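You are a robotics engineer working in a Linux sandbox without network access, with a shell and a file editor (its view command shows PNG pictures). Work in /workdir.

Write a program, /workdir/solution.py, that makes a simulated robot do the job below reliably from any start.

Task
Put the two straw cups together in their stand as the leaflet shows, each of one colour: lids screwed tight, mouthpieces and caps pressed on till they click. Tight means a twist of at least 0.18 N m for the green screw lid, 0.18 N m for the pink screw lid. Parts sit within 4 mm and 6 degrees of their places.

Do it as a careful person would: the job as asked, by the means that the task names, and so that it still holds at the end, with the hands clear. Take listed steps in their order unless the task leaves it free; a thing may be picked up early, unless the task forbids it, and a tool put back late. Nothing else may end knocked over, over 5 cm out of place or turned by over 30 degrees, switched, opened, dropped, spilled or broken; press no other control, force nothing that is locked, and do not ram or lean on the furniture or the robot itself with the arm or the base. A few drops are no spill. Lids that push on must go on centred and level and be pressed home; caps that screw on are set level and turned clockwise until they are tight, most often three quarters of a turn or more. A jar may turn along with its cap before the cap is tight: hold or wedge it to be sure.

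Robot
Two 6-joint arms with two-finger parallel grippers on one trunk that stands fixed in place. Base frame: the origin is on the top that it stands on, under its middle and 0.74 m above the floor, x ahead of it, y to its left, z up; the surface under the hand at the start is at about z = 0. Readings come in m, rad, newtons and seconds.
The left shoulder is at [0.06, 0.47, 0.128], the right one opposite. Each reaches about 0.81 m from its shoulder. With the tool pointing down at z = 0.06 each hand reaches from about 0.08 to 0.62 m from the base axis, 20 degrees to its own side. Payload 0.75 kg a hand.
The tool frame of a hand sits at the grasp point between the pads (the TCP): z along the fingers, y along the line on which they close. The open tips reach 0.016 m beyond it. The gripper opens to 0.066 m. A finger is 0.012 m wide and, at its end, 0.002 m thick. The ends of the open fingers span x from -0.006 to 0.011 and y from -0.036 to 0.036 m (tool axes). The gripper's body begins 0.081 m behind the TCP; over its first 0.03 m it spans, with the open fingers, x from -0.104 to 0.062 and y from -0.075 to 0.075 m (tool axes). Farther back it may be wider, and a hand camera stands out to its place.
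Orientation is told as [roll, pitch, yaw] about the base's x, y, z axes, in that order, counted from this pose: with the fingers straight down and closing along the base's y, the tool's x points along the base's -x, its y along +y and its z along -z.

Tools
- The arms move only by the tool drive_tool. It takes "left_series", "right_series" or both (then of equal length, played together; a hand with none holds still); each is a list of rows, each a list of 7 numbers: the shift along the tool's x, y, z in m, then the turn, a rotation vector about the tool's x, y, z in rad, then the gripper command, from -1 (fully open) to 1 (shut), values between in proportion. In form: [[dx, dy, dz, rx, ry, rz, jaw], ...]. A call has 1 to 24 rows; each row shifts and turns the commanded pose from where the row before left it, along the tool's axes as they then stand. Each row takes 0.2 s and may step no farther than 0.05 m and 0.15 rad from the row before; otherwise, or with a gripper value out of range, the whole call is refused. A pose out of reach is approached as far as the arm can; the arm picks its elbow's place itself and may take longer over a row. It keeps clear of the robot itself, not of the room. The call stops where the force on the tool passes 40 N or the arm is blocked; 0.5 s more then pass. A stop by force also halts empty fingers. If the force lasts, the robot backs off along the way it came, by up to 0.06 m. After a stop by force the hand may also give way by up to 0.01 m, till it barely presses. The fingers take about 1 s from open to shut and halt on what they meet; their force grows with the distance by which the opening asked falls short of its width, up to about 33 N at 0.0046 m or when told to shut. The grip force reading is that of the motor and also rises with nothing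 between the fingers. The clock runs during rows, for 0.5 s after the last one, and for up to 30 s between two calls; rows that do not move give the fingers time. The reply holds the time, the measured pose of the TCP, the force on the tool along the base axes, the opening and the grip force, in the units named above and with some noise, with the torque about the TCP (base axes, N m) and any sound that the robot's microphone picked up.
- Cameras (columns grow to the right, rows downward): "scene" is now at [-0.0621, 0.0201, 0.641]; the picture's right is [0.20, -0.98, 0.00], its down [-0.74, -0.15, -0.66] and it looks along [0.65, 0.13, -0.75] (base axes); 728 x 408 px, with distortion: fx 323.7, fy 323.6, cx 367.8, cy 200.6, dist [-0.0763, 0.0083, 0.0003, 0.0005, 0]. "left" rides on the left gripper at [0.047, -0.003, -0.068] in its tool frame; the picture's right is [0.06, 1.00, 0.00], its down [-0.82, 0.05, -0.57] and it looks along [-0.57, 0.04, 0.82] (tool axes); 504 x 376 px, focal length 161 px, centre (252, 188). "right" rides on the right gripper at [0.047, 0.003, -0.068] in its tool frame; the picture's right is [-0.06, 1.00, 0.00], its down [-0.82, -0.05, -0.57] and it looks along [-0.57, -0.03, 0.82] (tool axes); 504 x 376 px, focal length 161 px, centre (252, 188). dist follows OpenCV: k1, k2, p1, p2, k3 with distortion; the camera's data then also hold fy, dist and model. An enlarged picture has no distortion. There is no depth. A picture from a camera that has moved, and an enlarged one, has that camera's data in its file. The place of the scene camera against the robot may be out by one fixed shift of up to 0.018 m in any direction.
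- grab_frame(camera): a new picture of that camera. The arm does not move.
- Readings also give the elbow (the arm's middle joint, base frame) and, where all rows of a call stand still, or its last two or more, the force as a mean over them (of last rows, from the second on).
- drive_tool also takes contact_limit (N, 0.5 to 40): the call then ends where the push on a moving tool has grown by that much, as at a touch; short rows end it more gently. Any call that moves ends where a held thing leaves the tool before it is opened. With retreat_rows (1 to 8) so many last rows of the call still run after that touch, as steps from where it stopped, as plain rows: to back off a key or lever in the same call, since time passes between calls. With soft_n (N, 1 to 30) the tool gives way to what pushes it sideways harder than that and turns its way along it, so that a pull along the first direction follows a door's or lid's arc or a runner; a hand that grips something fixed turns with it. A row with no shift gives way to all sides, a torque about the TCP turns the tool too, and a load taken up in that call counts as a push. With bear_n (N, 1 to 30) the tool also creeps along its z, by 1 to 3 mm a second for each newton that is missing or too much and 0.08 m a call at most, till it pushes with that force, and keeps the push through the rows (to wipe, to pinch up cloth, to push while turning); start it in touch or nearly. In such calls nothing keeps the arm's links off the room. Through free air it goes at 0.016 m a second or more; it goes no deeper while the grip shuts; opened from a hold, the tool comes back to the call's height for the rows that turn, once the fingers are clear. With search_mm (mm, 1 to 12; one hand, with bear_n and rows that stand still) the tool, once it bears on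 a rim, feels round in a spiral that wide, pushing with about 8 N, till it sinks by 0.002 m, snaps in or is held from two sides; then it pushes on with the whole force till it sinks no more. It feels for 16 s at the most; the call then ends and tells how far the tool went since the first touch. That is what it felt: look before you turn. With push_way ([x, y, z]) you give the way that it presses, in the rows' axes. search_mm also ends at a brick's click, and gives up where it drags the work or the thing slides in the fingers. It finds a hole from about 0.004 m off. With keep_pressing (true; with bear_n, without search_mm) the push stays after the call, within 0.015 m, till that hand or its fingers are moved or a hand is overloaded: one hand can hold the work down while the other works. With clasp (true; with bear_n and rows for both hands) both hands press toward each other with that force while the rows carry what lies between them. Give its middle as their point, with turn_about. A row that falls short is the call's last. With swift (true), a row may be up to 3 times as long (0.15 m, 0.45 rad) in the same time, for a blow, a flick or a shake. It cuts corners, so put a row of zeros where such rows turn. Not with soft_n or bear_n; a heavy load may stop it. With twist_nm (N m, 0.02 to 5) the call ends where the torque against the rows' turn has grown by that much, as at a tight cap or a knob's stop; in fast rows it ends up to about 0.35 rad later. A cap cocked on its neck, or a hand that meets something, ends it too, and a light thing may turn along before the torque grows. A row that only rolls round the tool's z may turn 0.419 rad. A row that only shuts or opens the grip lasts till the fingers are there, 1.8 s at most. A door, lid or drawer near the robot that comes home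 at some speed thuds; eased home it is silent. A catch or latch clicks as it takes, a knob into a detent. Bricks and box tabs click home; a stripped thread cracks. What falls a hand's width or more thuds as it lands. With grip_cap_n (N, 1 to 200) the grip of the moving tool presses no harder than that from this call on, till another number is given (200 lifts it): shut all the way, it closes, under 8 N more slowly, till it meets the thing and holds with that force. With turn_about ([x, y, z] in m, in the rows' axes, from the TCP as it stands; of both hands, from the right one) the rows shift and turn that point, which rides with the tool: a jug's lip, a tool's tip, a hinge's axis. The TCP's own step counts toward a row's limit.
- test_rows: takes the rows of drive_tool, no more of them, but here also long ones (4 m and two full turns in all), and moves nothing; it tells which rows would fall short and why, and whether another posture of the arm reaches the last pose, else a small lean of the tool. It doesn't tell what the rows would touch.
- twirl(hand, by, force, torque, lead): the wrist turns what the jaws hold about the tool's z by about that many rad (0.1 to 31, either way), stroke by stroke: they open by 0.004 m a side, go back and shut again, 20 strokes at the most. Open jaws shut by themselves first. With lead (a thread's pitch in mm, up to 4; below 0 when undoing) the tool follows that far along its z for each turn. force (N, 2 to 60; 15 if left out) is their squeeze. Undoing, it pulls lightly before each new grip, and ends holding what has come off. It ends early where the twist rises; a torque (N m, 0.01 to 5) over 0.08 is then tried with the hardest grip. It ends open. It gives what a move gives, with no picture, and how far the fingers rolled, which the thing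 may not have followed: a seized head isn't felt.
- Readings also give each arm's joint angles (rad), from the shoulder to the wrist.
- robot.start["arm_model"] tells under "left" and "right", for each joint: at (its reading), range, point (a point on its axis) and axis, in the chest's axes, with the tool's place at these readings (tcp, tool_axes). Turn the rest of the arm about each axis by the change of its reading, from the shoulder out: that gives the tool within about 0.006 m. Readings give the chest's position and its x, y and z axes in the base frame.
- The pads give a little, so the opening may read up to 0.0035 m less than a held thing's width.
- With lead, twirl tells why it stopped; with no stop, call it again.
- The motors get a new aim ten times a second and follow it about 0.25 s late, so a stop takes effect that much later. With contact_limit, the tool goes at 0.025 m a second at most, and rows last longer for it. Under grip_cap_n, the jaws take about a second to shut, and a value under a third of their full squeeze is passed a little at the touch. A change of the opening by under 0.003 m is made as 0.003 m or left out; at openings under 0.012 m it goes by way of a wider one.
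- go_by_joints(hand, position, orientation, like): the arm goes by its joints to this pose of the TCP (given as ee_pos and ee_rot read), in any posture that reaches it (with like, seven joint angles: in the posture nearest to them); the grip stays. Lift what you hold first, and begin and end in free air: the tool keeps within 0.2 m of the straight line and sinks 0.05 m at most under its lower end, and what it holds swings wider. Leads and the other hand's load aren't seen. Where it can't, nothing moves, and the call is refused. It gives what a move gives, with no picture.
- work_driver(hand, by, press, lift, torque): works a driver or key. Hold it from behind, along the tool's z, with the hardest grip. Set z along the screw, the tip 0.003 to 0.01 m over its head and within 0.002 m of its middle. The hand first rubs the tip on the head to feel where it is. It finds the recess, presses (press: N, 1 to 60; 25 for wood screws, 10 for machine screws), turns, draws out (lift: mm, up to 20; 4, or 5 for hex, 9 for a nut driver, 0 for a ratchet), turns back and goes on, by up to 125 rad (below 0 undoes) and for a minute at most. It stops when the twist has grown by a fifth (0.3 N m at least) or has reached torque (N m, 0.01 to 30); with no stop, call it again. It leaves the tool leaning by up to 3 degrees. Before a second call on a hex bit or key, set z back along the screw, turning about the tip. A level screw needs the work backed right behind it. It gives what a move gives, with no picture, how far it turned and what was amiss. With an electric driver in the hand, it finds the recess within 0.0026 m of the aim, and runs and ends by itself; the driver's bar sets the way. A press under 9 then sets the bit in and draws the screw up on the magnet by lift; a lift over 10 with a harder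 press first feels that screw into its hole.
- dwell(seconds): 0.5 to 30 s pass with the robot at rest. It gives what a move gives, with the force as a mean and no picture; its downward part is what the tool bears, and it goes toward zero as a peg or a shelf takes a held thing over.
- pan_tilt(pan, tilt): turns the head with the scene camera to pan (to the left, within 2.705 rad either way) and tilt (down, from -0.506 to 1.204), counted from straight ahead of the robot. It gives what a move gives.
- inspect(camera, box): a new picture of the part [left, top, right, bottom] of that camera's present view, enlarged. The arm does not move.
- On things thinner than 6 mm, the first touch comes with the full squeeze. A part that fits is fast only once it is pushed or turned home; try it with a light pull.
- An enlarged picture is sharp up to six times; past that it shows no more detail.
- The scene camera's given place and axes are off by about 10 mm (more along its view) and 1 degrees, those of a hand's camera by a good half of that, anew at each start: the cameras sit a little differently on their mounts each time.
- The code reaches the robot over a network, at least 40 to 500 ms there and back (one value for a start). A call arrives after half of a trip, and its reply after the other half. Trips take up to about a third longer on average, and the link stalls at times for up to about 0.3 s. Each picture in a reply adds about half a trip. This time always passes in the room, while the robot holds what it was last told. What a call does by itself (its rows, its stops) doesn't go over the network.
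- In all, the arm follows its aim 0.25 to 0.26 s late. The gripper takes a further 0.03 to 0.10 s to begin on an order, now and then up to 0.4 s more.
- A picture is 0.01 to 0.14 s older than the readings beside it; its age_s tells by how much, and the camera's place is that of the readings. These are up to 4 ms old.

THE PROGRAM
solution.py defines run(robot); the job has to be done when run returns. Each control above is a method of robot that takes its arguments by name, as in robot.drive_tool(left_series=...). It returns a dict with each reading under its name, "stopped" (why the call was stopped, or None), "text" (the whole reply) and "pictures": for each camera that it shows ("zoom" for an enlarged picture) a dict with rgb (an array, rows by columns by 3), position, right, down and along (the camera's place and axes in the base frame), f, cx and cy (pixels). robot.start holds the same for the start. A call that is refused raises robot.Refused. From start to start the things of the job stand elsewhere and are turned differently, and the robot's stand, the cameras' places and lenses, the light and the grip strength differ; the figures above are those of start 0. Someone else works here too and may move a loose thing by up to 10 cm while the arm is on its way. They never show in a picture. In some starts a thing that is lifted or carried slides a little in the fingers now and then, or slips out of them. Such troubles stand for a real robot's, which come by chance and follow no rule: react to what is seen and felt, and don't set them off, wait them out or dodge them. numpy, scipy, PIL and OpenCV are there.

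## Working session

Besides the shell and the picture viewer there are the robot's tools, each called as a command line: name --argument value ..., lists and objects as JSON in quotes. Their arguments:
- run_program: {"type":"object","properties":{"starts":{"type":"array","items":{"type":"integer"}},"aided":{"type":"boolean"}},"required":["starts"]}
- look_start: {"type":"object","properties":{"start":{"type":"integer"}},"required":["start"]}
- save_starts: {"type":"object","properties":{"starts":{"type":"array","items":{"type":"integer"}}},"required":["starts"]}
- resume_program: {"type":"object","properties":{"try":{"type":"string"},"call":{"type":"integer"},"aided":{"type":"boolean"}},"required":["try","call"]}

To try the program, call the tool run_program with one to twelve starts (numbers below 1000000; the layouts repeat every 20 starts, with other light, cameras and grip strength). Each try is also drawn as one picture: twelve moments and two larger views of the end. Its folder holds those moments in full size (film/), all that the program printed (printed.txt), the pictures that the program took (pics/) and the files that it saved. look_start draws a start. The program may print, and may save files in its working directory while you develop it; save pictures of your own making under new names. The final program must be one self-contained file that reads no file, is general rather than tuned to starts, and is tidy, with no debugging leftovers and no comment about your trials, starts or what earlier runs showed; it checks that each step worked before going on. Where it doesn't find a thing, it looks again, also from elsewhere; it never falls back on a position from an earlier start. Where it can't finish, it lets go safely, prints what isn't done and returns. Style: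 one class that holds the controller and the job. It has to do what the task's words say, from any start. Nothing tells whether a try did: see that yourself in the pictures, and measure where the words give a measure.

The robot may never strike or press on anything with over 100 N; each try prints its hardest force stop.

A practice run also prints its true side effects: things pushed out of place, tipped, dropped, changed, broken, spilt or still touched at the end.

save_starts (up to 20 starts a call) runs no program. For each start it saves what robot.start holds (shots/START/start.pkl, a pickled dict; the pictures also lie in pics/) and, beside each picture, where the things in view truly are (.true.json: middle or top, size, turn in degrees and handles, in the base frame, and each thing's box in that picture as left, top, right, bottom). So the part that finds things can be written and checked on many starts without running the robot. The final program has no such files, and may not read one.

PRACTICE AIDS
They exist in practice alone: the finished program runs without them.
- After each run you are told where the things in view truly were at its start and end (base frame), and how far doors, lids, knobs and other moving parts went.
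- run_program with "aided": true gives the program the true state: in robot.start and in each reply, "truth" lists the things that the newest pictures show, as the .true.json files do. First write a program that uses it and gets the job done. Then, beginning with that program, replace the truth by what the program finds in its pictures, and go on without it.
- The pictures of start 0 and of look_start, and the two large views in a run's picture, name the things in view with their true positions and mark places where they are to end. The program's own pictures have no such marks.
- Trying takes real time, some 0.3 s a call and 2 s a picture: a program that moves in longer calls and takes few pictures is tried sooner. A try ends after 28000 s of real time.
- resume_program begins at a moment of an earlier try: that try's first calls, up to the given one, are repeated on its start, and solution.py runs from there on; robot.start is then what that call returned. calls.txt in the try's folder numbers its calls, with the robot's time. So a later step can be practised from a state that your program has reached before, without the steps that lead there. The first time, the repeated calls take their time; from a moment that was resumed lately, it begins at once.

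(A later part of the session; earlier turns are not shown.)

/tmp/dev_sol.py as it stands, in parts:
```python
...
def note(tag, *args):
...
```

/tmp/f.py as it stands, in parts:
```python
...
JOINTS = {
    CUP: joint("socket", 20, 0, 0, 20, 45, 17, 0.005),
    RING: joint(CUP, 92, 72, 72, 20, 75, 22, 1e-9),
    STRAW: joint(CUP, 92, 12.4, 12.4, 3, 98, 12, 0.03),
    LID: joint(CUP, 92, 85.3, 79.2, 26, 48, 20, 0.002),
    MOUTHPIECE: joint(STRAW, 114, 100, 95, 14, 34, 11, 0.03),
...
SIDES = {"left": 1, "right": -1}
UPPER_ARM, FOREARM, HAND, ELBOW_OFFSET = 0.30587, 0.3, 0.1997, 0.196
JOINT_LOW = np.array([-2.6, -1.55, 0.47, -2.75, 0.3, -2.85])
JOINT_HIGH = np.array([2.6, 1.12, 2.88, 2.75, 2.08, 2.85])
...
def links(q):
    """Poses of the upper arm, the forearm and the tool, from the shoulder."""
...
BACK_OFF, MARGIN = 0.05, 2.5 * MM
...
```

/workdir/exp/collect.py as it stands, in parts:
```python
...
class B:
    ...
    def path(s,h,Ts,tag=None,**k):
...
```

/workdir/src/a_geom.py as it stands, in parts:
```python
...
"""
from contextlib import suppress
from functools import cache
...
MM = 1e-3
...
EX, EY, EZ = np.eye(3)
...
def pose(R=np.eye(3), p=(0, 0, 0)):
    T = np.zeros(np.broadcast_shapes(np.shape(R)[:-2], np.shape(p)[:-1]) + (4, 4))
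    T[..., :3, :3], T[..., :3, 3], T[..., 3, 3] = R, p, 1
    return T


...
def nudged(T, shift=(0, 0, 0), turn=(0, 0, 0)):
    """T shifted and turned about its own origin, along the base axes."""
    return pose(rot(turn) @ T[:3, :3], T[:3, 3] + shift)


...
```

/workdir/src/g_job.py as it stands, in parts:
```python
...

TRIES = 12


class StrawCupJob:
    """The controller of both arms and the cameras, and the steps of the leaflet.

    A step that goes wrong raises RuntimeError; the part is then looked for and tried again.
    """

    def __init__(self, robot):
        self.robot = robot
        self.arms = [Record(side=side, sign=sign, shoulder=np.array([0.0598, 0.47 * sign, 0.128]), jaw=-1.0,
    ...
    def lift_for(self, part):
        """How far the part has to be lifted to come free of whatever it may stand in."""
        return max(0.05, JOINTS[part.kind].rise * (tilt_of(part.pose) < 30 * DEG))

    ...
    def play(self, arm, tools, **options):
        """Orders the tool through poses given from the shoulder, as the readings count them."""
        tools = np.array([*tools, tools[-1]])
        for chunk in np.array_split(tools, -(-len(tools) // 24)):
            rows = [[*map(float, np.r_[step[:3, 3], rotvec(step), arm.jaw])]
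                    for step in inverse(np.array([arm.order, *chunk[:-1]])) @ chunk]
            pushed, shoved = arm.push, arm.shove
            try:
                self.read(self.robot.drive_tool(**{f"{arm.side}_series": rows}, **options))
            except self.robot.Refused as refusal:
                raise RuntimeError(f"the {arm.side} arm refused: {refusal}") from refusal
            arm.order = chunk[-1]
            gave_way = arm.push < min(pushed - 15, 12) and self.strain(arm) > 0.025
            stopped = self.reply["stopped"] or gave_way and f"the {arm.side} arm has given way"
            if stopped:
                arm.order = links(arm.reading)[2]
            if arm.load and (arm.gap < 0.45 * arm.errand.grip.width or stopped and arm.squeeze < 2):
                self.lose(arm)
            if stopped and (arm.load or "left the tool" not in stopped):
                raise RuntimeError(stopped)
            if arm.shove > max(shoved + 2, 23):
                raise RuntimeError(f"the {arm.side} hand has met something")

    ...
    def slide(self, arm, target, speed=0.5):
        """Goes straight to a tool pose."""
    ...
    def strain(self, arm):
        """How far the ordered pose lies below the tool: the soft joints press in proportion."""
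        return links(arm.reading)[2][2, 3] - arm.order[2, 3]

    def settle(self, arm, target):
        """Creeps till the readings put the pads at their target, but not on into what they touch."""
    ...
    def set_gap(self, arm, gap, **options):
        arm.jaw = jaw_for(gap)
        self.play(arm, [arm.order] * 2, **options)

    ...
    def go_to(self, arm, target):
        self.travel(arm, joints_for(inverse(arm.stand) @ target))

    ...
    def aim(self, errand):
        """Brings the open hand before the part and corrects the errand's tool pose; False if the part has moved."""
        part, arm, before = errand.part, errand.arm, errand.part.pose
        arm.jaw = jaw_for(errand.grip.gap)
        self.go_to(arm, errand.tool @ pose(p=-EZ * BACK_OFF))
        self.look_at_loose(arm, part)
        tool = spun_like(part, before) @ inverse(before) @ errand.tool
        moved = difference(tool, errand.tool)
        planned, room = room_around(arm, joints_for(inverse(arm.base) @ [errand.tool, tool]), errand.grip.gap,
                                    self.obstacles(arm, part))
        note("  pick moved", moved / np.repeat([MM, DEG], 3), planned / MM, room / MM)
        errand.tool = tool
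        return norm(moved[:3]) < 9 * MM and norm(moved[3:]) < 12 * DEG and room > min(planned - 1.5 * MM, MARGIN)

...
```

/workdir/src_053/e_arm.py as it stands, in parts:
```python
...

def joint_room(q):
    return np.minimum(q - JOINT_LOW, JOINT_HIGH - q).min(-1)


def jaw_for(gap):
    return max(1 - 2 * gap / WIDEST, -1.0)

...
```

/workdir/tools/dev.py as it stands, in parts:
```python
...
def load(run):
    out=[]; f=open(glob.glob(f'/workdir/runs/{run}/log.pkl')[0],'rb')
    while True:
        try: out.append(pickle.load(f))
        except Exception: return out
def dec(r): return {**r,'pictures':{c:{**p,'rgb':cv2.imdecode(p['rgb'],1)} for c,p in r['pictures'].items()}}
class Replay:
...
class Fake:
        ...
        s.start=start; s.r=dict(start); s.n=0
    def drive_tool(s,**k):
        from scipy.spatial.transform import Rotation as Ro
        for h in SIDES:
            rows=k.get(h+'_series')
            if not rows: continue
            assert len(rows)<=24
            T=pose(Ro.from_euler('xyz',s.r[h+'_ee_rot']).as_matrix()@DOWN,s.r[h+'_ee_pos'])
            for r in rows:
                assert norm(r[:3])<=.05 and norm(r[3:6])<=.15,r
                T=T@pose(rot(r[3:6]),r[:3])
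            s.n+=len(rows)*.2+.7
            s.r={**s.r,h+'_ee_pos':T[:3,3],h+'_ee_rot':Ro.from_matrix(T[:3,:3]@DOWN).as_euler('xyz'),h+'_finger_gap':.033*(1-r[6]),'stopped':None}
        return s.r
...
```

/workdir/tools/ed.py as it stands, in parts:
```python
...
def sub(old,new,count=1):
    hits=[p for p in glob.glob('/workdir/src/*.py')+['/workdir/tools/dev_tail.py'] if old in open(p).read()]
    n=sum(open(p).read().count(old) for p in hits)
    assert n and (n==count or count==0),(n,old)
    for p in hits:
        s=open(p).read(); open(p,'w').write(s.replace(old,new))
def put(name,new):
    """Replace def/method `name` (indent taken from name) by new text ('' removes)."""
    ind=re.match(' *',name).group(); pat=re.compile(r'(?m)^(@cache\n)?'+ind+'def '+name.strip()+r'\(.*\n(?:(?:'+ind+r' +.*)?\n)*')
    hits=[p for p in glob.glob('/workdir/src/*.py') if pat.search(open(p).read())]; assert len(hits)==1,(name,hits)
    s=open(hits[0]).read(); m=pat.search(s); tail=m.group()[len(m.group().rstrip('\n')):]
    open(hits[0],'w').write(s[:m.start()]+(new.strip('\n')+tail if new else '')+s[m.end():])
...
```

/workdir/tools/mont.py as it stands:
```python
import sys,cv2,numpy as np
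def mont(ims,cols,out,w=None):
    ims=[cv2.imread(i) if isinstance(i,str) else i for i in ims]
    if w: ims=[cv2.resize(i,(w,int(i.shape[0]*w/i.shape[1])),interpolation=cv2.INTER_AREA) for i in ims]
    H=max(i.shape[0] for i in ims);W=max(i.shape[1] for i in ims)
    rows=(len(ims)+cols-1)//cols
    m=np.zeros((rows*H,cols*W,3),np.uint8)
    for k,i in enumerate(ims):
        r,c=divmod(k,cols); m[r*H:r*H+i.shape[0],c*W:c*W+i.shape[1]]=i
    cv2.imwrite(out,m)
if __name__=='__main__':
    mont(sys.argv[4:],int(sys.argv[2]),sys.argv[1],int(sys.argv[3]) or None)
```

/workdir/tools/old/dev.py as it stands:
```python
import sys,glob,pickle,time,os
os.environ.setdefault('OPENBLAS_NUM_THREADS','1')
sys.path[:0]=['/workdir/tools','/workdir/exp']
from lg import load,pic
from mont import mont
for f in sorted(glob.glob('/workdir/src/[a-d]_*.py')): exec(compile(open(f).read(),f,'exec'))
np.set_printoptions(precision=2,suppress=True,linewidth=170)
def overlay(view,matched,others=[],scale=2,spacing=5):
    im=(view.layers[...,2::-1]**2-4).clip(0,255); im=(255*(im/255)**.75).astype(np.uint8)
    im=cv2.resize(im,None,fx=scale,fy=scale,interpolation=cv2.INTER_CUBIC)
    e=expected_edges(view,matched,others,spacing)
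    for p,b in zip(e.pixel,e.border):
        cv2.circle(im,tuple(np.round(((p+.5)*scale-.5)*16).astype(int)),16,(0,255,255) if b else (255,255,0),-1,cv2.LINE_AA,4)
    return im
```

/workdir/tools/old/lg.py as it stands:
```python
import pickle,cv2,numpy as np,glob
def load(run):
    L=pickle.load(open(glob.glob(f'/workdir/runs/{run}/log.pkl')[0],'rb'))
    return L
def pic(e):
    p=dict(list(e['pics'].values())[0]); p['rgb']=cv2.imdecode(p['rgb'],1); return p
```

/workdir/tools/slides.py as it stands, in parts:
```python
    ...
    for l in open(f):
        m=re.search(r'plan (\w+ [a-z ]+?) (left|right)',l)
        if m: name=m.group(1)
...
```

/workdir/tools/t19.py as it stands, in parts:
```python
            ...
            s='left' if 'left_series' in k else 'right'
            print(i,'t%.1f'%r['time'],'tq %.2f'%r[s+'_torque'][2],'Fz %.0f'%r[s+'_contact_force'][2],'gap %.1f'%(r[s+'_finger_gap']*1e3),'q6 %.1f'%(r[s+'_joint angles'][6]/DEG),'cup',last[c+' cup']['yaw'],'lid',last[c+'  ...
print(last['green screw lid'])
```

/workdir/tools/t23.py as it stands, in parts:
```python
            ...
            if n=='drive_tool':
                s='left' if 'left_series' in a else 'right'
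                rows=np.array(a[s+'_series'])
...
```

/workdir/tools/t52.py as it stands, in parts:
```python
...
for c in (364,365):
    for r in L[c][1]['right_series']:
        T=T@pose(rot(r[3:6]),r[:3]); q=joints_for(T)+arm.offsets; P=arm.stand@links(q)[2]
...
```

```bash
cd /workdir/tools; cat > t57.py <<'EOF'
from dev import *
import collections,re
C=collections.Counter(); ex={}; far=[]; rmin=[]
for d in sorted(glob.glob('/workdir/runs/0[2345]*_*')):
    if not os.path.exists(d+'/log.pkl'): continue
    run=os.path.basename(d); L=load(run); lo=1
    for i,(n,k,r) in enumerate(L):
        for key,v in r.items():
            key2=re.sub('left|right','X',key); C[key2]+=1; ex.setdefault(key2,[]).append((run,i,len(k.get('left_series',k.get('right_series',[]))),round(r.get('time',0)-next((L[m][2]['time'] for m in range(i-1,-1,-1) if 'time' in L[m][2]),0),1),str(v)[:170])) if key not in('pictures','truth','text') and C[key2]<60 else 0
        for s in SIDES:
            q=r.get(s+'_joint angles')
            if q: lo=min(lo,UPPER_ARM*np.sin(q[1]+ELBOW_OFFSET)+FOREARM*np.sin(q[1]+q[3]))
    rmin.append(round(lo*1e3))
print(C); print(sorted(rmin)[:20])
for k,n in C.items():
    if n<60:
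        print('==',k)
        for e in ex[k][:25]: print('  ',*e)
EOF
timeout 570 python3 t57.py | cut -c1-700
```

```text
Counter({'X_ee_pos': 115490, 'X_ee_rot': 115490, 'X_contact_force': 115490, 'X_torque': 115490, 'X_finger_gap': 115490, 'X_grasp_force': 115490, 'X_joint angles': 115490, 'X_elbow': 115490, 'stopped': 84719, 'text': 84719, 'truth': 84719, 'pictures': 84719, 'time': 57745, 'chest position': 57745, 'chest axes': 57745, 'head pan, tilt': 57745, "X joints allow a turn about the tool's z of": 57396, 'X_mean force': 9004, 'taken': 3328, 'stops so far': 3099, 'heard': 372, '2.04 times; it has an f, cx and cy of its own': 336, '1.83 times; it has an f, cx and cy of its own': 329, '2.11 times; it has an f, cx and cy of its own': 309, '2.21 times; it has an f, cx and cy of its own': 307, '2.20 times; 
[10, 30, 48, 65, 65, 69, 77, 79, 80, 86, 91, 94, 110, 114, 114, 114, 120, 123, 124, 124]
== 2.47 times; it has an f, cx and cy of its own
   021_start1 8 0 -576.4 
   027_start13 222 0 -328.7 
   028_start1 64 0 -137.8 
   028_start1 574 0 -762.2 
   028_start5 799 0 -1033.5 
   028_start6 844 0 -1020.7 
   028_start7 128 0 -231.7 
   028_start7 528 0 -780.4 
   028_start9 141 0 -249.2 
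   030_start12 159 0 -227.1 
   030_start12 227 0 -304.4 
   030_start13 326 0 -426.4 
   030_start13 889 0 -1104.9 
   030_start14 249 0 -389.7 
   030_start17 893 0 -1252.4 
   030_start18 423 0 -535.4 
   030_start19 144 0 -225.1 
   030_start19 539 0 -650.3 
   031_start105 553 0 -881.0 
   031_start110 507 0 -769.8 
   031_start111 67 0 -138.1 
   036_start200 67 0 -154.0 
   036_start200 178 0 -309.3 
   036_start201 245 0 -404.2 
   036_start205 298 0 -424.6 
== 1.65 times; it has an f, cx and cy of its own
   021_start1 74 0 -666.1 
   025_start1 26 0 -820.1 
   027_start10 1013 0 -1323.8 
   027_start11 865 0 -1141.4 
   027_start14 569 0 -869.5 
   028_start0 72 0 -136.5 
   028_start1 597 0 -786.5 
   028_start5 714 0 -929.8 
   028_start6 661 0 -810.9 
   028_start6 729 0 -890.5 
   030_start12 671 0 -808.7 
   030_start17 528 0 -757.0 
   030_start18 771 0 -957.8 
   031_start100 699 0 -967.3 
   031_start102 807 0 -1178.9 
   031_start105 880 0 -1413.3 
   031_start108 591 0 -856.9 
   031_start108 672 0 -954.4 
   036_start201 308 0 -495.7 
   036_start201 785 0 -1201.6 
   036_start205 493 0 -673.9 
   036_start207 732 0 -1264.7 
   036_start208 493 0 -769.9 
   036_start209 657 0 -941.4 
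   039_start211 818 0 -1209.5 
== 1.60 times; it has an f, cx and cy of its own
   021_start1 87 0 -677.3 
   025_start1 37 0 -830.5 
   027_start10 453 0 -606.0 
   027_start10 1021 0 -1331.3 
   027_start16 506 0 -682.2 
   027_start16 716 0 -955.9 
   028_start5 72 0 -146.5 
   028_start6 288 0 -367.2 
   028_start7 285 0 -441.8 
   030_start12 604 0 -732.5 
   030_start14 827 0 -1201.1 
   030_start15 668 0 -802.9 
   031_start102 1197 0 -1712.4 
   031_start105 354 0 -590.9 
   031_start105 377 0 -632.9 
   031_start107 362 0 -478.3 
   031_start107 514 0 -676.4 
   031_start108 413 0 -611.5 
   031_start111 134 0 -217.7 
   031_start111 620 0 -773.3 
   036_start200 282 0 -458.1 
   036_start200 294 0 -470.8 
   036_start202 679 0 -1108.3 
   036_start203 809 0 -961.4 
   036_start205 125 0 -214.0 
== 5.50 times; it has an f, cx and cy of its own
   021_start1 128 0 -736.1 
   021_start1 165 0 -777.0 
   021_start1 167 0 -778.8 
   027_start19 275 0 -425.4 
   027_start19 281 0 -429.8 
   027_start19 314 0 -472.4 
   027_start19 319 0 -475.9 
   027_start19 326 0 -481.2 
   027_start19 330 0 -485.5 
   028_start0 260 0 -341.0 
   028_start0 272 0 -353.6 
   028_start1 523 0 -696.0 
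   028_start1 552 0 -730.0 
   028_start1 554 0 -731.8 
   028_start3 152 0 -253.0 
   028_start5 163 0 -244.4 
   030_start19 242 0 -328.3 
   030_start19 249 0 -333.5 
   030_start19 257 0 -339.7 
   030_start19 341 0 -435.2 
   030_start19 345 0 -437.6 
   031_start100 249 0 -335.6 
   031_start100 322 0 -418.6 
   031_start103 120 0 -184.1 
   031_start103 123 0 -186.2 
== 1.67 times; it has an f, cx and cy of its own
   021_start1 131 0 -738.4 
   023_start1 20 0 -814.8 
   026_start1 27 0 -823.4 
   026_start1 172 0 -998.2 
   027_start12 273 0 -370.2 
   027_start15 67 0 -137.3 
   027_start16 343 0 -483.9 
   028_start0 181 0 -253.5 
   028_start1 480 0 -633.0 
   028_start2 325 0 -411.2 
   028_start6 793 0 -961.7 
   030_start12 279 0 -359.4 
   030_start12 623 0 -748.4 
   030_start14 142 0 -249.6 
   030_start14 363 0 -543.9 
   030_start15 587 0 -715.4 
   031_start106 339 0 -594.8 
   031_start106 432 0 -781.3 
   031_start108 625 0 -898.9 
   031_start110 677 0 -1007.6 
   036_start200 855 0 -1302.4 
   036_start201 697 0 -1074.3 
   036_start204 306 0 -493.5 
   036_start205 665 0 -916.4 
   039_start213 662 0 -975.4 
== 5.11 times; it has an f, cx and cy of its own
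   022_start1 24 0 -826.3 
   023_start1 16 0 -811.7 
   025_start1 15 0 -810.8 
   026_start1 16 0 -814.0 
   027_start11 406 0 -568.5 
   027_start11 813 0 -1078.5 
   027_start14 223 0 -378.2 
   027_start14 484 0 -741.1 
   027_start14 488 0 -749.6 
   027_start14 491 0 -753.5 
   027_start14 508 0 -782.8 
   027_start14 533 0 -816.5 
   030_start14 549 0 -812.0 
   030_start14 581 0 -853.8 
   031_start100 701 0 -970.2 
   031_start100 704 0 -971.9 
   031_start106 1011 0 -1710.7 
   031_start106 1152 0 -1940.0 
   031_start107 873 0 -1104.4 
   031_start107 945 0 -1202.1 
   031_start107 949 0 -1209.4 
   031_start107 952 0 -1212.5 
   036_start203 875 0 -1041.9 
   039_start214 262 0 -413.9 
   039_start214 311 0 -477.4 
== 1.70 times; it has an f, cx and cy of its own
   025_start1 19 0 -813.9 
   028_start1 207 0 -304.5 
   028_start4 765 0 -1098.5 
   028_start5 478 0 -616.4 
   028_start5 635 0 -830.8 
   028_start8 797 0 -929.5 
   028_start9 338 0 -518.7 
   028_start9 674 0 -1003.5 
   030_start17 512 0 -739.7 
   030_start18 118 0 -185.1 
   030_start19 722 0 -858.7 
   030_start19 747 0 -878.9 
   030_start19 772 0 -899.4 
   030_start19 797 0 -919.9 
   031_start101 64 0 -150.2 
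   031_start101 83 0 -183.9 
   031_start102 398 0 -617.7 
   031_start102 799 0 -1170.7 
   031_start110 885 0 -1289.3 
   036_start200 709 0 -1093.8 
   036_start201 779 0 -1194.9 
   036_start206 307 0 -408.0 
   036_start208 170 0 -301.5 
   036_start208 398 0 -628.3 
   036_start208 483 0 -758.0 
== stopped in row 5 (X hand)
   025_start1 80 5 1.3 the held thing left the tool; the commanded pose is now the measured one
   025_start1 110 5 1.3 the held thing left the tool; the commanded pose is now the measured one
   025_start1 138 5 1.9 the held thing left the tool; the commanded pose is now the measured one
   025_start1 169 5 1.3 the held thing left the tool; the commanded pose is now the measured one
   038_start204 66 12 2.4 the torque grew by the amount asked; the commanded pose is now the measured one
   053_start318 420 8 1.6 the force on the tool passed its limit at 40 N (the readings are from after the stop); the commanded pose is now the measured one
   053_start418 401 5 3.6 the held thing left the tool; the commanded pose is now the measured one
== 5.33 times; it has an f, cx and cy of its own
   025_start1 90 0 -897.6 
   025_start1 117 0 -931.0 
   025_start1 145 0 -965.3 
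   025_start1 148 0 -968.8 
   026_start1 226 0 -1078.8 
   026_start1 232 0 -1083.9 
   026_start1 237 0 -1089.4 
   027_start10 133 0 -226.6 
   027_start10 146 0 -243.1 
   027_start11 229 0 -352.6 
   027_start11 503 0 -681.4 
   027_start16 201 0 -312.6 
   027_start16 303 0 -436.2 
   027_start16 314 0 -447.2 
   028_start0 199 0 -275.8 
   028_start0 302 0 -394.7 
   028_start0 432 0 -550.5 
   028_start1 729 0 -955.7 
   030_start14 310 0 -473.1 
   030_start17 762 0 -1079.4 
   030_start19 416 0 -507.3 
   030_start19 420 0 -514.7 
   030_start19 423 0 -517.6 
   031_start100 508 0 -727.7 
   031_start106 1155 0 -1944.4 
== 1.71 times; it has an f, cx and cy of its own
   026_start1 20 0 -817.1 
   027_start11 113 0 -198.7 
   027_start13 117 0 -200.9 
   027_start13 305 0 -425.6 
   027_start16 552 0 -744.9 
   027_start16 603 0 -813.6 
   027_start16 749 0 -999.7 
   028_start1 271 0 -380.6 
   028_start2 180 0 -250.0 
   028_start3 170 0 -282.0 
   028_start4 357 0 -525.2 
   028_start5 377 0 -489.0 
   028_start6 65 0 -128.5 
   028_start7 76 0 -164.0 
   028_start7 686 0 -1014.9 
   028_start8 724 0 -850.0 
   028_start9 332 0 -512.6 
   030_start17 505 0 -732.8 
   031_start102 391 0 -610.5 
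   031_start103 1135 0 -1399.9 
   031_start105 198 0 -338.0 
   031_start105 598 0 -947.5 
   031_start107 745 0 -944.7 
   031_start107 1026 0 -1302.2 
   036_start202 816 0 -1330.8 
== 1.62 times; it has an f, cx and cy of its own
   026_start1 37 0 -832.8 
   027_start11 323 0 -460.5 
   027_start14 688 0 -1040.0 
   027_start16 688 0 -920.3 
   028_start0 355 0 -453.5 
   028_start0 579 0 -731.8 
   028_start0 890 0 -1090.7 
   028_start2 593 0 -712.8 
   028_start3 605 0 -896.4 
   028_start3 665 0 -983.7 
   028_start6 736 0 -896.0 
   030_start15 729 0 -874.2 
   030_start19 384 0 -478.2 
   030_start24 175 0 -271.3 
   030_start24 207 0 -304.5 
   030_start24 589 0 -800.8 
   031_start100 776 0 -1057.2 
   031_start106 960 0 -1618.6 
   031_start108 1131 0 -1562.8 
   031_start111 684 0 -847.1 
   031_start111 761 0 -932.7 
   036_start200 861 0 -1311.0 
   036_start201 321 0 -510.3 
   036_start203 490 0 -598.5 
   036_start204 494 0 -769.8 
== 1.51 times; it has an f, cx and cy of its own
   026_start1 94 0 -910.9 
   027_start10 879 0 -1151.4 
   027_start11 163 0 -272.1 
   027_start18 215 0 -340.0 
   028_start5 771 0 -999.3 
   028_start6 586 0 -721.5 
   028_start6 806 0 -977.8 
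   028_start6 813 0 -983.4 
   028_start8 579 0 -689.0 
   028_start8 662 0 -779.8 
   030_start14 693 0 -1011.0 
   031_start105 138 0 -245.7 
   031_start107 992 0 -1267.4 
   036_start201 707 0 -1086.3 
   036_start203 680 0 -810.4 
   036_start209 322 0 -484.5 
   038_start204 33 0 -872.3 
   039_start213 288 0 -443.0 
   039_start214 477 0 -689.2 
   039_start217 845 0 -1063.9 
   039_start218 656 0 -831.2 
   039_start219 607 0 -960.7 
   053_start404 114 0 -177.9 
   053_start412 266 0 -397.5 
   055_start501 639 0 -855.3 
== 1.44 times; it has an f, cx and cy of its own
   026_start1 97 0 -914.0 
   027_start10 865 0 -1138.6 
   027_start10 944 0 -1236.8 
   027_start10 956 0 -1248.8 
   027_start11 141 0 -247.9 
   027_start11 888 0 -1165.1 
   027_start18 248 0 -377.8 
   028_start0 303 0 -394.7 
   028_start4 293 0 -437.9 
   030_start12 332 0 -417.3 
   030_start12 339 0 -422.8 
   030_start12 761 0 -922.3 
   030_start19 401 0 -491.1 
   031_start102 1177 0 -1691.2 
   031_start105 1050 0 -1673.6 
   036_start202 93 0 -202.6 
   036_start202 189 0 -347.2 
   036_start205 821 0 -1123.6 
   036_start206 287 0 -387.7 
   039_start213 734 0 -1083.5 
   039_start216 295 0 -409.5 
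   039_start218 338 0 -439.3 
   039_start218 730 0 -924.1 
   043_start347 755 0 -1093.6 
   049_start314 828 0 -1076.7 
== 1.36 times; it has an f, cx and cy of its own
   026_start1 105 0 -921.4 
   027_start11 814 0 -1078.5 
   028_start0 810 0 -1000.6 
   028_start0 817 0 -1006.3 
   028_start1 658 0 -865.0 
   031_start103 183 0 -244.9 
   031_start105 373 0 -625.1 
   031_start106 127 0 -252.4 
   031_start110 1217 0 -1831.5 
   031_start111 909 0 -1117.4 
   036_start206 852 0 -1105.7 
   049_start312 212 0 -298.8 
   049_start317 866 0 -1042.2 
   053_start406 117 0 -202.4 
   053_start412 303 0 -445.5 
   053_start416 184 0 -313.2 
   053_start416 284 0 -455.0 
   055_start500 772 0 -1211.8 
   055_start503 299 0 -375.7 
   055_start503 312 0 -386.2 
   055_start503 861 0 -1013.2 
   055_start508 117 0 -183.4 
== 1.31 times; it has an f, cx and cy of its own
   026_start1 114 0 -929.8 
   026_start1 139 0 -963.5 
   027_start13 985 0 -1310.4 
   027_start19 605 0 -822.0 
   028_start3 743 0 -1096.5 
   028_start3 816 0 -1192.6 
   030_start17 326 0 -487.6 
   030_start24 183 0 -278.9 
   031_start100 780 0 -1065.4 
   031_start101 292 0 -469.8 
   031_start110 307 0 -460.7 
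   031_start111 920 0 -1126.3 
   036_start200 275 0 -446.0 
   036_start203 830 0 -985.6 
   036_start203 879 0 -1044.7 
   036_start204 823 0 -1413.0 
   036_start204 926 0 -1564.0 
   036_start207 584 0 -1015.4 
   036_start208 273 0 -453.4 
   036_start208 280 0 -461.2 
   036_start208 287 0 -469.0 
   036_start208 610 0 -951.1 
   036_start208 684 0 -1064.8 
   039_start212 791 0 -1310.3 
   039_start218 876 0 -1098.8 
== 1.68 times; it has an f, cx and cy of its own
   026_start1 121 0 -937.4 
   027_start11 799 0 -1057.8 
   027_start14 331 0 -526.9 
   027_start16 339 0 -480.9 
   028_start3 598 0 -889.2 
   028_start4 666 0 -969.3 
   028_start7 85 0 -173.8 
   028_start7 625 0 -921.0 
   030_start14 230 0 -359.3 
   030_start18 679 0 -854.2 
   031_start102 205 0 -347.1 
   031_start103 212 0 -270.1 
   031_start103 694 0 -860.9 
   031_start103 1003 0 -1239.0 
   031_start105 967 0 -1537.7 
   031_start108 1193 0 -1639.3 
   031_start111 614 0 -767.2 
   031_start111 617 0 -771.0 
   036_start205 484 0 -664.9 
   036_start208 217 0 -368.9 
   036_start208 748 0 -1169.2 
   036_start209 804 0 -1137.6 
   039_start210 165 0 -287.9 
   039_start218 230 0 -312.4 
   039_start219 548 0 -869.4 
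== 1.40 times; it has an f, cx and cy of its own
   026_start1 138 0 -963.5 
   027_start12 314 0 -419.5 
   027_start13 994 0 -1317.8 
   027_start16 295 0 -427.8 
   028_start2 88 0 -152.9 
   028_start2 729 0 -876.1 
   028_start2 737 0 -882.5 
   028_start6 797 0 -970.4 
   030_start13 799 0 -999.4 
   030_start14 839 0 -1216.9 
   030_start18 820 0 -1018.3 
   031_start102 1023 0 -1456.1 
   031_start107 1009 0 -1281.8 
   036_start201 855 0 -1305.9 
   036_start204 291 0 -472.8 
   036_start209 300 0 -447.3 
   039_start213 887 0 -1298.7 
   039_start215 692 0 -946.4 
   039_start216 278 0 -393.2 
   039_start218 733 0 -925.9 
   043_start347 737 0 -1074.4 
   049_start313 843 0 -1020.8 
   049_start316 298 0 -385.5 
   049_start317 616 0 -755.0 
   049_start319 770 0 -947.9 
== 1.38 times; it has an f, cx and cy of its own
   026_start1 142 0 -968.6 
   027_start12 208 0 -294.1 
   027_start18 177 0 -290.2 
   028_start0 824 0 -1011.9 
   028_start1 297 0 -413.0 
   028_start2 71 0 -139.4 
   028_start2 79 0 -145.7 
   028_start3 173 0 -285.8 
   028_start3 750 0 -1103.7 
   028_start4 739 0 -1065.8 
   028_start5 616 0 -806.5 
   028_start7 70 0 -155.0 
   028_start8 113 0 -178.8 
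   030_start12 321 0 -407.2 
   030_start13 177 0 -259.0 
   030_start14 833 0 -1210.9 
   031_start101 1033 0 -1598.9 
   031_start101 1042 0 -1609.1 
   031_start105 1039 0 -1660.9 
   036_start201 302 0 -485.0 
   036_start201 835 0 -1282.1 
   036_start201 844 0 -1292.8 
   036_start205 119 0 -208.3 
   036_start207 333 0 -591.2 
   039_start210 611 0 -954.5 
== 1.28 times; it has an f, cx and cy of its own
   026_start1 146 0 -973.7 
   027_start10 251 0 -369.2 
   027_start14 183 0 -318.3 
   028_start0 807 0 -997.5 
   028_start3 188 0 -301.5 
   028_start4 202 0 -316.9 
< truncated lines 457-4977 >
... is now the measured one
   031_start110 1218 17 4.5 the held thing left the tool; the commanded pose is now the measured one
== 1.21 times; it has an f, cx and cy of its own
   030_start12 835 0 -1000.5 
   031_start100 292 0 -384.0 
   031_start106 215 0 -397.6 
   031_start108 199 0 -351.8 
   031_start110 462 0 -712.1 
   031_start110 469 0 -719.1 
   031_start110 948 0 -1378.1 
   031_start111 1088 0 -1334.7 
   031_start111 1095 0 -1340.3 
   036_start203 284 0 -362.0 
   036_start203 876 0 -1041.9 
   036_start204 182 0 -318.8 
   036_start204 184 0 -318.8 
   036_start204 835 0 -1427.1 
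   036_start208 121 0 -233.5 
   036_start209 316 0 -474.2 
   039_start217 283 0 -377.7 
   039_start219 63 0 -154.4 
   041_start214 55 0 -226.0 
   043_start327 342 0 -474.7 
   049_start311 761 0 -1008.2 
   049_start313 778 0 -946.6 
   049_start314 179 0 -268.4 
   049_start315 676 0 -925.1 
   049_start316 752 0 -938.0 
== 4.20 times; it has an f, cx and cy of its own
   030_start13 108 0 -180.8 
   030_start24 275 0 -395.1 
   039_start216 56 0 -126.5 
   039_start216 215 0 -313.9 
   049_start310 871 0 -1093.2 
   049_start312 324 0 -440.2 
   049_start312 686 0 -892.7 
   049_start312 694 0 -900.0 
   049_start312 713 0 -927.4 
   049_start312 716 0 -930.8 
== 4.56 times; it has an f, cx and cy of its own
   030_start14 129 0 -231.0 
   030_start24 177 0 -274.6 
   030_start24 191 0 -287.6 
   030_start24 286 0 -406.9 
   030_start24 292 0 -412.3 
   030_start24 296 0 -416.9 
   031_start102 1196 0 -1712.4 
   031_start102 1201 0 -1718.6 
   031_start102 1204 0 -1723.8 
   031_start102 1207 0 -1727.7 
   036_start202 487 0 -803.0 
   036_start202 826 0 -1344.5 
   036_start202 831 0 -1350.1 
   036_start202 839 0 -1365.0 
   036_start203 160 0 -229.4 
   039_start215 726 0 -983.4 
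   039_start215 729 0 -990.4 
   039_start215 732 0 -994.0 
   039_start215 837 0 -1136.9 
   039_start216 676 0 -906.4 
   039_start219 294 0 -489.4 
   039_start219 407 0 -645.4 
   039_start219 411 0 -654.2 
   039_start219 414 0 -658.6 
   039_start219 434 0 -693.5 
== 5.68 times; it has an f, cx and cy of its own
   030_start14 479 0 -711.1 
   036_start203 205 0 -275.0 
   036_start206 700 0 -918.2 
   036_start206 848 0 -1102.7 
   036_start207 350 0 -626.5 
   036_start207 744 0 -1286.1 
   036_start207 752 0 -1296.7 
   036_start207 759 0 -1307.6 
   036_start207 764 0 -1321.2 
   036_start207 767 0 -1325.8 
   039_start210 248 0 -403.6 
   039_start211 227 0 -372.5 
   039_start211 515 0 -773.8 
   039_start211 527 0 -787.4 
   039_start218 180 0 -259.1 
   039_start218 418 0 -543.0 
   039_start218 424 0 -547.8 
   039_start218 825 0 -1034.8 
   039_start218 831 0 -1041.4 
   044_start307 196 0 -879.8 
   049_start315 816 0 -1113.4 
   053_start405 69 0 -140.7 
   053_start418 190 0 -316.8 
   053_start418 197 0 -323.9 
   053_start418 297 0 -462.2 
== 4.22 times; it has an f, cx and cy of its own
   030_start15 56 0 -121.0 
   031_start105 347 0 -578.9 
   031_start107 133 0 -213.6 
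   031_start107 442 0 -591.2 
   039_start219 681 0 -1074.9 
   049_start319 760 0 -940.2 
   049_start319 769 0 -947.9 
   049_start319 774 0 -953.3 
   049_start319 777 0 -959.1 
   049_start319 780 0 -962.2 
   049_start319 850 0 -1043.3 
   049_start319 858 0 -1052.0 
   049_start319 862 0 -1061.3 
   049_start319 865 0 -1064.4 
   055_start505 655 0 -1031.5 
   055_start508 224 0 -301.5 
== 5.75 times; it has an f, cx and cy of its own
   030_start17 297 0 -450.2 
   031_start101 961 0 -1484.9 
   031_start110 934 0 -1356.9 
   049_start310 709 0 -897.8 
   055_start507 232 0 -303.9 
   055_start507 235 0 -306.1 
   055_start507 331 0 -407.7 
== 3.55 times; it has an f, cx and cy of its own
   030_start18 110 0 -174.8 
== 4.28 times; it has an f, cx and cy of its own
   030_start18 163 0 -231.1 
   030_start24 463 0 -631.9 
   031_start110 106 0 -191.0 
   036_start202 598 0 -982.2 
   036_start202 750 0 -1226.1 
   048_start307 136 0 -302.7 
   049_start312 364 0 -487.4 
   049_start312 764 0 -993.4 
   049_start312 772 0 -1000.7 
   049_start312 778 0 -1008.1 
   049_start312 781 0 -1014.5 
   049_start312 784 0 -1018.0 
   053_start404 847 0 -1015.5 
== 4.13 times; it has an f, cx and cy of its own
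   030_start18 217 0 -290.1 
   031_start108 452 0 -676.4 
   053_start401 171 0 -247.2 
   055_start502 57 0 -143.5 
   055_start505 238 0 -397.0 
== 3.65 times; it has an f, cx and cy of its own
   030_start18 330 0 -432.6 
   031_start102 76 0 -175.8 
   049_start318 109 0 -187.3 
   053_start318 106 0 -186.8 
== 3.88 times; it has an f, cx and cy of its own
   030_start19 56 0 -122.2 
   030_start19 74 0 -151.9 
   055_start505 250 0 -415.4 
== 3.45 times; it has an f, cx and cy of its own
   030_start24 57 0 -130.8 
== 3.78 times; it has an f, cx and cy of its own
   030_start24 165 0 -256.9 
   036_start208 110 0 -212.9 
   055_start509 113 0 -185.6 
== 3.70 times; it has an f, cx and cy of its own
   030_start24 214 0 -315.9 
   055_start501 173 0 -259.1 
== 4.39 times; it has an f, cx and cy of its own
   030_start24 229 0 -336.7 
   031_start102 798 0 -1170.7 
   031_start102 861 0 -1258.1 
   031_start102 865 0 -1261.8 
   031_start102 901 0 -1301.3 
   036_start201 235 0 -388.2 
   036_start201 294 0 -472.1 
   036_start202 622 0 -1012.4 
   039_start215 612 0 -841.7 
   043_start307 113 0 -181.4 
   049_start313 160 0 -226.0 
   049_start316 596 0 -740.5 
   053_start412 659 0 -936.9 
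   055_start500 693 0 -1093.0 
   055_start500 838 0 -1307.6 
== 3.03 times; it has an f, cx and cy of its own
   030_start24 304 0 -427.7 
   046_start307 132 0 -787.6 
== 4.10 times; it has an f, cx and cy of its own
   030_start24 314 0 -443.3 
   030_start24 687 0 -928.7 
   030_start24 691 0 -936.6 
   030_start24 694 0 -940.2 
   030_start24 833 0 -1133.0 
   049_start311 267 0 -379.1 
   055_start500 57 0 -139.1 
== 4.19 times; it has an f, cx and cy of its own
   030_start24 455 0 -624.8 
   030_start24 850 0 -1149.5 
   030_start24 883 0 -1190.7 
   031_start110 326 0 -486.7 
   039_start212 211 0 -380.2 
   049_start312 284 0 -388.6 
   049_start316 56 0 -121.4 
   053_start438 338 0 -493.2 
== 4.29 times; it has an f, cx and cy of its own
   030_start24 472 0 -640.8 
   031_start106 325 0 -570.3 
   039_start214 232 0 -379.8 
   049_start310 721 0 -915.3 
   053_start318 221 0 -320.6 
   053_start412 802 0 -1137.1 
   055_start506 271 0 -441.8 
== 4.11 times; it has an f, cx and cy of its own
   030_start24 576 0 -788.7 
   049_start312 678 0 -885.5 
   055_start500 116 0 -221.8 
   055_start505 57 0 -144.1 
== 4.15 times; it has an f, cx and cy of its own
   030_start24 579 0 -792.1 
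   049_start312 681 0 -888.7 
   055_start502 65 0 -155.7 
   055_start505 67 0 -159.8 
   055_start509 317 0 -409.7 
== 3.97 times; it has an f, cx and cy of its own
   030_start24 656 0 -896.5 
   031_start105 308 0 -524.2 
   039_start213 125 0 -223.8 
   055_start508 66 0 -130.1 
== stopped in row 1 (X hand)
   030_start24 710 4 0.6 the held thing left the tool; the commanded pose is now the measured one
   036_start202 671 3 2.0 the held thing left the tool; the commanded pose is now the measured one
== 4.00 times; it has an f, cx and cy of its own
   030_start24 830 0 -1129.6 
   031_start101 56 0 -137.6 
   031_start101 75 0 -171.1 
   036_start205 305 0 -435.1 
   043_start327 266 0 -379.5 
   055_start500 65 0 -151.7 
   055_start501 126 0 -206.4 
   055_start501 301 0 -413.9 
== 3.86 times; it has an f, cx and cy of its own
   031_start102 299 0 -470.2 
   039_start213 57 0 -133.9 
   049_start318 311 0 -445.7 
   049_start319 167 0 -243.6 
   055_start501 249 0 -352.2 
== 4.31 times; it has an f, cx and cy of its own
   031_start102 409 0 -635.0 
   039_start211 113 0 -216.5 
   039_start219 291 0 -484.6 
   039_start219 622 0 -979.3 
   048_start307 123 0 -273.2 
   048_start307 164 0 -362.8 
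   049_start319 387 0 -491.1 
   055_start501 713 0 -948.2 
   055_start505 310 0 -501.0 
   055_start505 664 0 -1042.3 
   055_start505 677 0 -1060.3 
   055_start505 681 0 -1069.0 
   055_start505 684 0 -1073.5 
   055_start509 179 0 -257.3 
== 3.83 times; it has an f, cx and cy of its own
   031_start103 110 0 -170.7 
   031_start111 105 0 -176.9 
== 4.17 times; it has an f, cx and cy of its own
   031_start103 169 0 -228.9 
   031_start108 56 0 -125.8 
   036_start209 216 0 -336.8 
   039_start215 104 0 -183.2 
   039_start219 678 0 -1070.4 
   049_start319 285 0 -382.5 
   049_start319 368 0 -475.0 
   049_start319 630 0 -783.2 
   049_start319 634 0 -790.9 
   049_start319 637 0 -794.2 
   053_start405 280 0 -365.3 
   055_start505 184 0 -318.8 
   055_start505 644 0 -1017.9 
== 2.98 times; it has an f, cx and cy of its own
   031_start103 300 0 -378.5 
   048_start307 240 0 -507.8 
== 3.41 times; it has an f, cx and cy of its own
   031_start105 252 0 -442.1 
== 3.76 times; it has an f, cx and cy of its own
   031_start107 230 0 -337.0 
== 3.89 times; it has an f, cx and cy of its own
   031_start108 106 0 -185.7 
   039_start216 166 0 -254.7 
== 3.95 times; it has an f, cx and cy of its own
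   031_start108 129 0 -228.5 
== 3.98 times; it has an f, cx and cy of its own
   031_start108 144 0 -257.3 
   031_start108 158 0 -281.8 
   031_start108 172 0 -306.1 
   031_start108 187 0 -334.3 
   049_start312 168 0 -247.8 
   054_start318 1 0 0.0 
   055_start500 277 0 -455.7 
== stopped in row 6 (X hand)
   031_start110 1036 7 2.6 the held thing left the tool; the commanded pose is now the measured one
   053_start318 400 8 1.7 the force on the tool passed its limit at 40 N (the readings are from after the stop); the commanded pose is now the measured one
   053_start318 406 8 1.8 the force on the tool passed its limit at 40 N (the readings are from after the stop); the commanded pose is now the measured one
   053_start318 412 8 1.8 the force on the tool passed its limit at 40 N (the readings are from after the stop); the commanded pose is now the measured one
   053_start318 415 8 1.8 the force on the tool passed its limit at 40 N (the readings are from after the stop); the commanded pose is now the measured one
   053_start318 425 7 1.8 the force on the tool passed its limit at 40 N (the readings are from after the stop); the commanded pose is now the measured one
== 3.57 times; it has an f, cx and cy of its own
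   031_start110 1058 0 -1547.2 
== 3.74 times; it has an f, cx and cy of its own
   036_start201 56 0 -138.6 
   049_start318 385 0 -551.9 
   049_start318 399 0 -573.8 
== 4.33 times; it has an f, cx and cy of its own
   036_start202 601 0 -986.5 
   049_start312 180 0 -267.7 
   049_start312 367 0 -490.1 
   049_start312 375 0 -497.5 
   049_start319 574 0 -719.0 
   053_start404 754 0 -900.5 
== 3.77 times; it has an f, cx and cy of its own
   036_start205 265 0 -385.2 
== 5.67 times; it has an f, cx and cy of its own
   039_start210 235 0 -386.2 
   053_start405 111 0 -182.1 
   053_start438 263 0 -380.1 
== stopped in row 3 (X hand)
   039_start210 658 3 2.0 the held thing left the tool; the commanded pose is now the measured one
   049_start316 728 3 2.3 the held thing left the tool; the commanded pose is now the measured one
   055_start500 751 3 2.7 the held thing left the tool; the commanded pose is now the measured one
   055_start505 779 3 2.3 the held thing left the tool; the commanded pose is now the measured one
   055_start507 684 3 1.7 the held thing left the tool; the commanded pose is now the measured one
== 3.50 times; it has an f, cx and cy of its own
   039_start212 270 0 -469.6 
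== 3.82 times; it has an f, cx and cy of its own
   039_start215 155 0 -242.0 
   049_start316 169 0 -239.5 
== 3.27 times; it has an f, cx and cy of its own
   039_start216 307 0 -426.6 
== 3.31 times; it has an f, cx and cy of its own
   039_start219 56 0 -143.0 
   055_start501 61 0 -131.1 
== 4.02 times; it has an f, cx and cy of its own
   039_start219 120 0 -233.4 
   055_start500 270 0 -444.4 
   055_start501 356 0 -483.1 
== 3.60 times; it has an f, cx and cy of its own
   039_start219 322 0 -526.9 
   055_start504 328 0 -468.9 
   055_start509 229 0 -311.1 
== 3.80 times; it has an f, cx and cy of its own
   043_start327 109 0 -190.9 
   049_start319 217 0 -299.7 
== 3.19 times; it has an f, cx and cy of its own
   045_start307 80 0 -595.3 
== 3.75 times; it has an f, cx and cy of its own
   049_start310 111 0 -180.3 
   049_start310 300 0 -402.5 
   049_start311 112 0 -191.6 
   055_start505 340 0 -543.0 
== 3.90 times; it has an f, cx and cy of its own
   049_start310 218 0 -298.7 
   049_start312 219 0 -310.0 
== 3.68 times; it has an f, cx and cy of its own
   049_start310 352 0 -466.2 
== 3.20 times; it has an f, cx and cy of its own
   049_start312 270 0 -368.9 
== 3.73 times; it has an f, cx and cy of its own
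   049_start313 55 0 -118.8 
== 3.64 times; it has an f, cx and cy of its own
   049_start313 106 0 -169.7 
   053_start318 355 0 -502.0 
   054_start318 26 0 -573.4 
== 3.22 times; it has an f, cx and cy of its own
   049_start316 310 0 -400.8 
   055_start505 307 0 -496.4 
== stopped in row 15 (X hand)
   049_start318 281 16 4.0 the held thing left the tool; the commanded pose is now the measured one
== 3.15 times; it has an f, cx and cy of its own
   049_start319 56 0 -123.5 
== 3.51 times; it has an f, cx and cy of its own
   049_start319 315 0 -413.4 
   053_start412 259 0 -386.0 
== 3.99 times; it has an f, cx and cy of its own
   049_start319 749 0 -930.6 
== stopped in row 8 (X hand)
   053_start318 386 9 2.1 the force on the tool passed its limit at 40 N (the readings are from after the stop); the commanded pose is now the measured one
   053_start318 422 8 2.1 the force on the tool passed its limit at 40 N (the readings are from after the stop); the commanded pose is now the measured one
== 3.08 times; it has an f, cx and cy of its own
   053_start318 391 0 -573.0 
   053_start318 398 0 -591.0 
== 3.01 times; it has an f, cx and cy of its own
   053_start318 404 0 -606.1 
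== 3.69 times; it has an f, cx and cy of its own
   053_start401 56 0 -122.1 
== 3.71 times; it has an f, cx and cy of its own
   053_start404 55 0 -116.0 
== 3.33 times; it has an f, cx and cy of its own
   053_start404 314 0 -395.8 
== 3.87 times; it has an f, cx and cy of its own
   053_start411 117 0 -191.0 
   055_start509 222 0 -302.0 
== 3.58 times; it has an f, cx and cy of its own
   053_start416 317 0 -500.7 
== 3.54 times; it has an f, cx and cy of its own
   054_start318 21 0 -559.8 
   055_start505 299 0 -482.8 
== 3.91 times; it has an f, cx and cy of its own
   055_start500 226 0 -378.4 
   055_start501 308 0 -423.8 
== 3.34 times; it has an f, cx and cy of its own
   055_start501 54 0 -120.9 
== 3.62 times; it has an f, cx and cy of its own
   055_start501 185 0 -274.5 
== 3.46 times; it has an f, cx and cy of its own
   055_start505 347 0 -555.5 
== 3.79 times; it has an f, cx and cy of its own
   055_start509 123 0 -197.5 
```

```bash
cd /workdir/tools; cat > t57.py <<'EOF'
from dev import *
import collections,re
C=collections.Counter(); ex={}
for d in sorted(glob.glob('/workdir/runs/0[2345]*_*')):
    if not os.path.exists(d+'/log.pkl') or '052' in d: continue
    run=os.path.basename(d); L=load(run)
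    for i,(n,k,r) in enumerate(L):
        if n!='drive_tool': continue
        for key,v in r.items():
            key2=re.sub(r'left|right|\d+','X',key); C[key2]+=1
            if key not in('pictures','truth','text') and C[key2]<30: ex.setdefault(key2,[]).append((run,i,len(k.get('left_series',k.get('right_series',[]))),bool(r['stopped']),str(v)[:130]))
for k,n in C.items():
    if n<300 and 'stopped in row' not in k:
        print('==',k,n)
        for e in ex[k][:14]: print('  ',*e)
EOF
timeout 570 python3 t57.py | cut -c1-200 | head -40
```

```text
== the X upper arm leant on something, up to X N 1
   027_start17 48 13 True 
== hardest press of base, trunk or arm so far 1
   027_start17 48 13 True 130 N
== X hand out of reach, approached as far as the arm can 25
   027_start18 130 6 False row 4 (row 4: the arm would meet the robot's body; short by 0.011 m and 0.0 rad)
   027_start18 131 8 False row 5 (row 5: the arm would meet the robot's body; short by 0.008 m and 0.0 rad)
   028_start4 802 6 False row 3 (row 3: the arm would meet the robot's body; short by 0.004 m and 0.0 rad)
   028_start4 814 6 False row 4 (row 4: the arm would meet the robot's body; short by 0.006 m and 0.0 rad)
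   028_start4 827 6 False row 3 (row 3: the arm would meet the robot's body; short by 0.007 m and 0.0 rad)
   028_start4 839 6 False row 4 (row 4: the arm would meet the robot's body; short by 0.006 m and 0.0 rad)
   028_start4 853 6 False row 3 (row 3: the arm would meet the robot's body; short by 0.007 m and 0.0 rad)
   028_start4 867 6 False row 4 (row 4: the arm would meet the robot's body; short by 0.004 m and 0.0 rad)
   028_start4 881 6 False row 4 (row 4: the arm would meet the robot's body; short by 0.012 m and 0.0 rad)
   028_start4 892 6 False row 5 (row 5: the arm would meet the robot's body; short by 0.007 m and 0.0 rad)
   028_start4 904 6 False row 3 (row 3: the arm would meet the robot's body; short by 0.008 m and 0.0 rad)
   028_start4 918 6 False row 5 (row 5: the arm would meet the robot's body; short by 0.006 m and 0.0 rad)
   028_start4 933 6 False row 3 (row 3: the arm would meet the robot's body; short by 0.005 m and 0.0 rad)
   028_start4 946 6 False row 4 (row 4: the arm would meet the robot's body; short by 0.005 m and 0.0 rad)
```

```bash
cd /workdir/tools; sed -n 1,30p ../src/a_geom.py; python3 - <<'EOF'
from ed import *
put('joint_room','''
def joint_room(q):
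    """How far the joints are from their limits, and the wrist from the waist's axis, where the arm jams."""
    outreach = UPPER_ARM * np.sin(q[..., 1] + ELBOW_OFFSET) + FOREARM * np.sin(q[..., 1] + q[..., 2])
    return np.minimum(np.minimum(q - JOINT_LOW, JOINT_HIGH - q).min(-1), 8 * (outreach - 0.07))
''')
sub('''            except self.robot.Refused as refusal:
                raise RuntimeError(f"the {arm.side} arm refused: {refusal}") from refusal
            arm.order = chunk[-1]
            gave_way = arm.push < min(pushed - 15, 12) and self.strain(arm) > 0.025
            stopped = self.reply["stopped"] or gave_way and f"the {arm.side} arm has given way"
''','''            except self.robot.Refused as refusal:
                arm.order = links(arm.reading)[2]
                raise RuntimeError(f"the {arm.side} arm refused: {refusal}") from refusal
            arm.order = chunk[-1]
            gave_way = arm.push < min(pushed - 15, 12) and self.strain(arm) > 0.025
            fell_short = gave_way or "out of reach" in self.reply["text"]
            stopped = self.reply["stopped"] or fell_short and f"the {arm.side} arm hasn't followed"
''')
sub('''        self.go_to(arm, errand.tool @ pose(p=-EZ * BACK_OFF))
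        self.look_at_loose''','''        with kept_on_failure(part.dead_ends, errand.tool):
            self.go_to(arm, errand.tool @ pose(p=-EZ * BACK_OFF))
        self.look_at_loose''')
put('    pick','''
    def reach_for(self, errand):
        for back, speed in ((0.02, 0.5), (0.005, 0.25)):
            target = errand.tool @ pose(p=-EZ * back)
            self.slide(errand.arm, target, speed)
            if (inverse(errand.arm.pose) @ target)[2, 3] > 9 * MM:
                raise RuntimeError(f"something is in the way to the {errand.part.name}")
        self.settle(errand.arm, nudged(errand.tool, EZ * MM))

    def pick(self, errand):
        part, arm, grip = errand.part, errand.arm, errand.grip
        with kept_on_failure(part.dead_ends, errand.tool):
            self.reach_for(errand)
        self.set_gap(arm, 0, grip_cap_n=JOINTS[part.kind].squeeze)
        note("  gripped", arm.gap / MM, grip.width / MM, arm.squeeze)
        with kept_on_failure(part.misses, grip.width):
            if not 0.5 * grip.width < arm.gap < grip.width + (9 if part.upset else 3) * MM:
                raise RuntimeError(f"the fingers missed the {part.name}")
            arm.load, arm.hold, arm.errand, part.carrier = part, inverse(grip.held.tool), errand, arm
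            part.squash = np.clip(1 - (arm.gap + 1.3 * MM) / grip.width, 0, 14 * JOINTS[part.kind].give)
            self.slide(arm, nudged(arm.pose, EZ * self.lift_for(part)), 0.4)
        return arm
''')
sub('''TRIES = 12

''','''TRIES = 12


@contextmanager
def kept_on_failure(failures, choice):
    """Adds the choice to the list if what is done under it goes wrong."""
    failures.append(choice)
    yield
    failures.pop()

''')
sub('from contextlib import suppress','from contextlib import contextmanager, suppress')
EOF
cd ..; ./build.py final; python3 tools/lint.py; ./build.py
```

```text
"""Assembles the green and the pink straw cup in their stand.

The parts are found by fitting their shapes to the edges in the cameras' pictures. The same
fit tells where each hand truly is and how a part sits in its fingers, so every grasp and every
insertion is aimed by sight, and every step is checked before the next one begins.
"""
from contextlib import suppress
from functools import cache
from itertools import product
from types import SimpleNamespace as Record

import cv2
import numpy as np
from numpy.linalg import inv as inverse
from scipy.linalg import block_diag
from scipy.spatial import ConvexHull

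MM = 1e-3
DEG = np.pi / 180
EX, EY, EZ = np.eye(3)


# ---------------------------------------------------------------------------- poses

def rot(vector):
    return cv2.Rodrigues(np.asarray(vector, float).reshape(3, 1))[0]


def rotvec(R):
    """Rotation vector of a matrix, exact for small angles too."""
2025 lines
unused def __init__
lift_for unused {'self'}
strain unused {'self'}
[]
2160 lines
```

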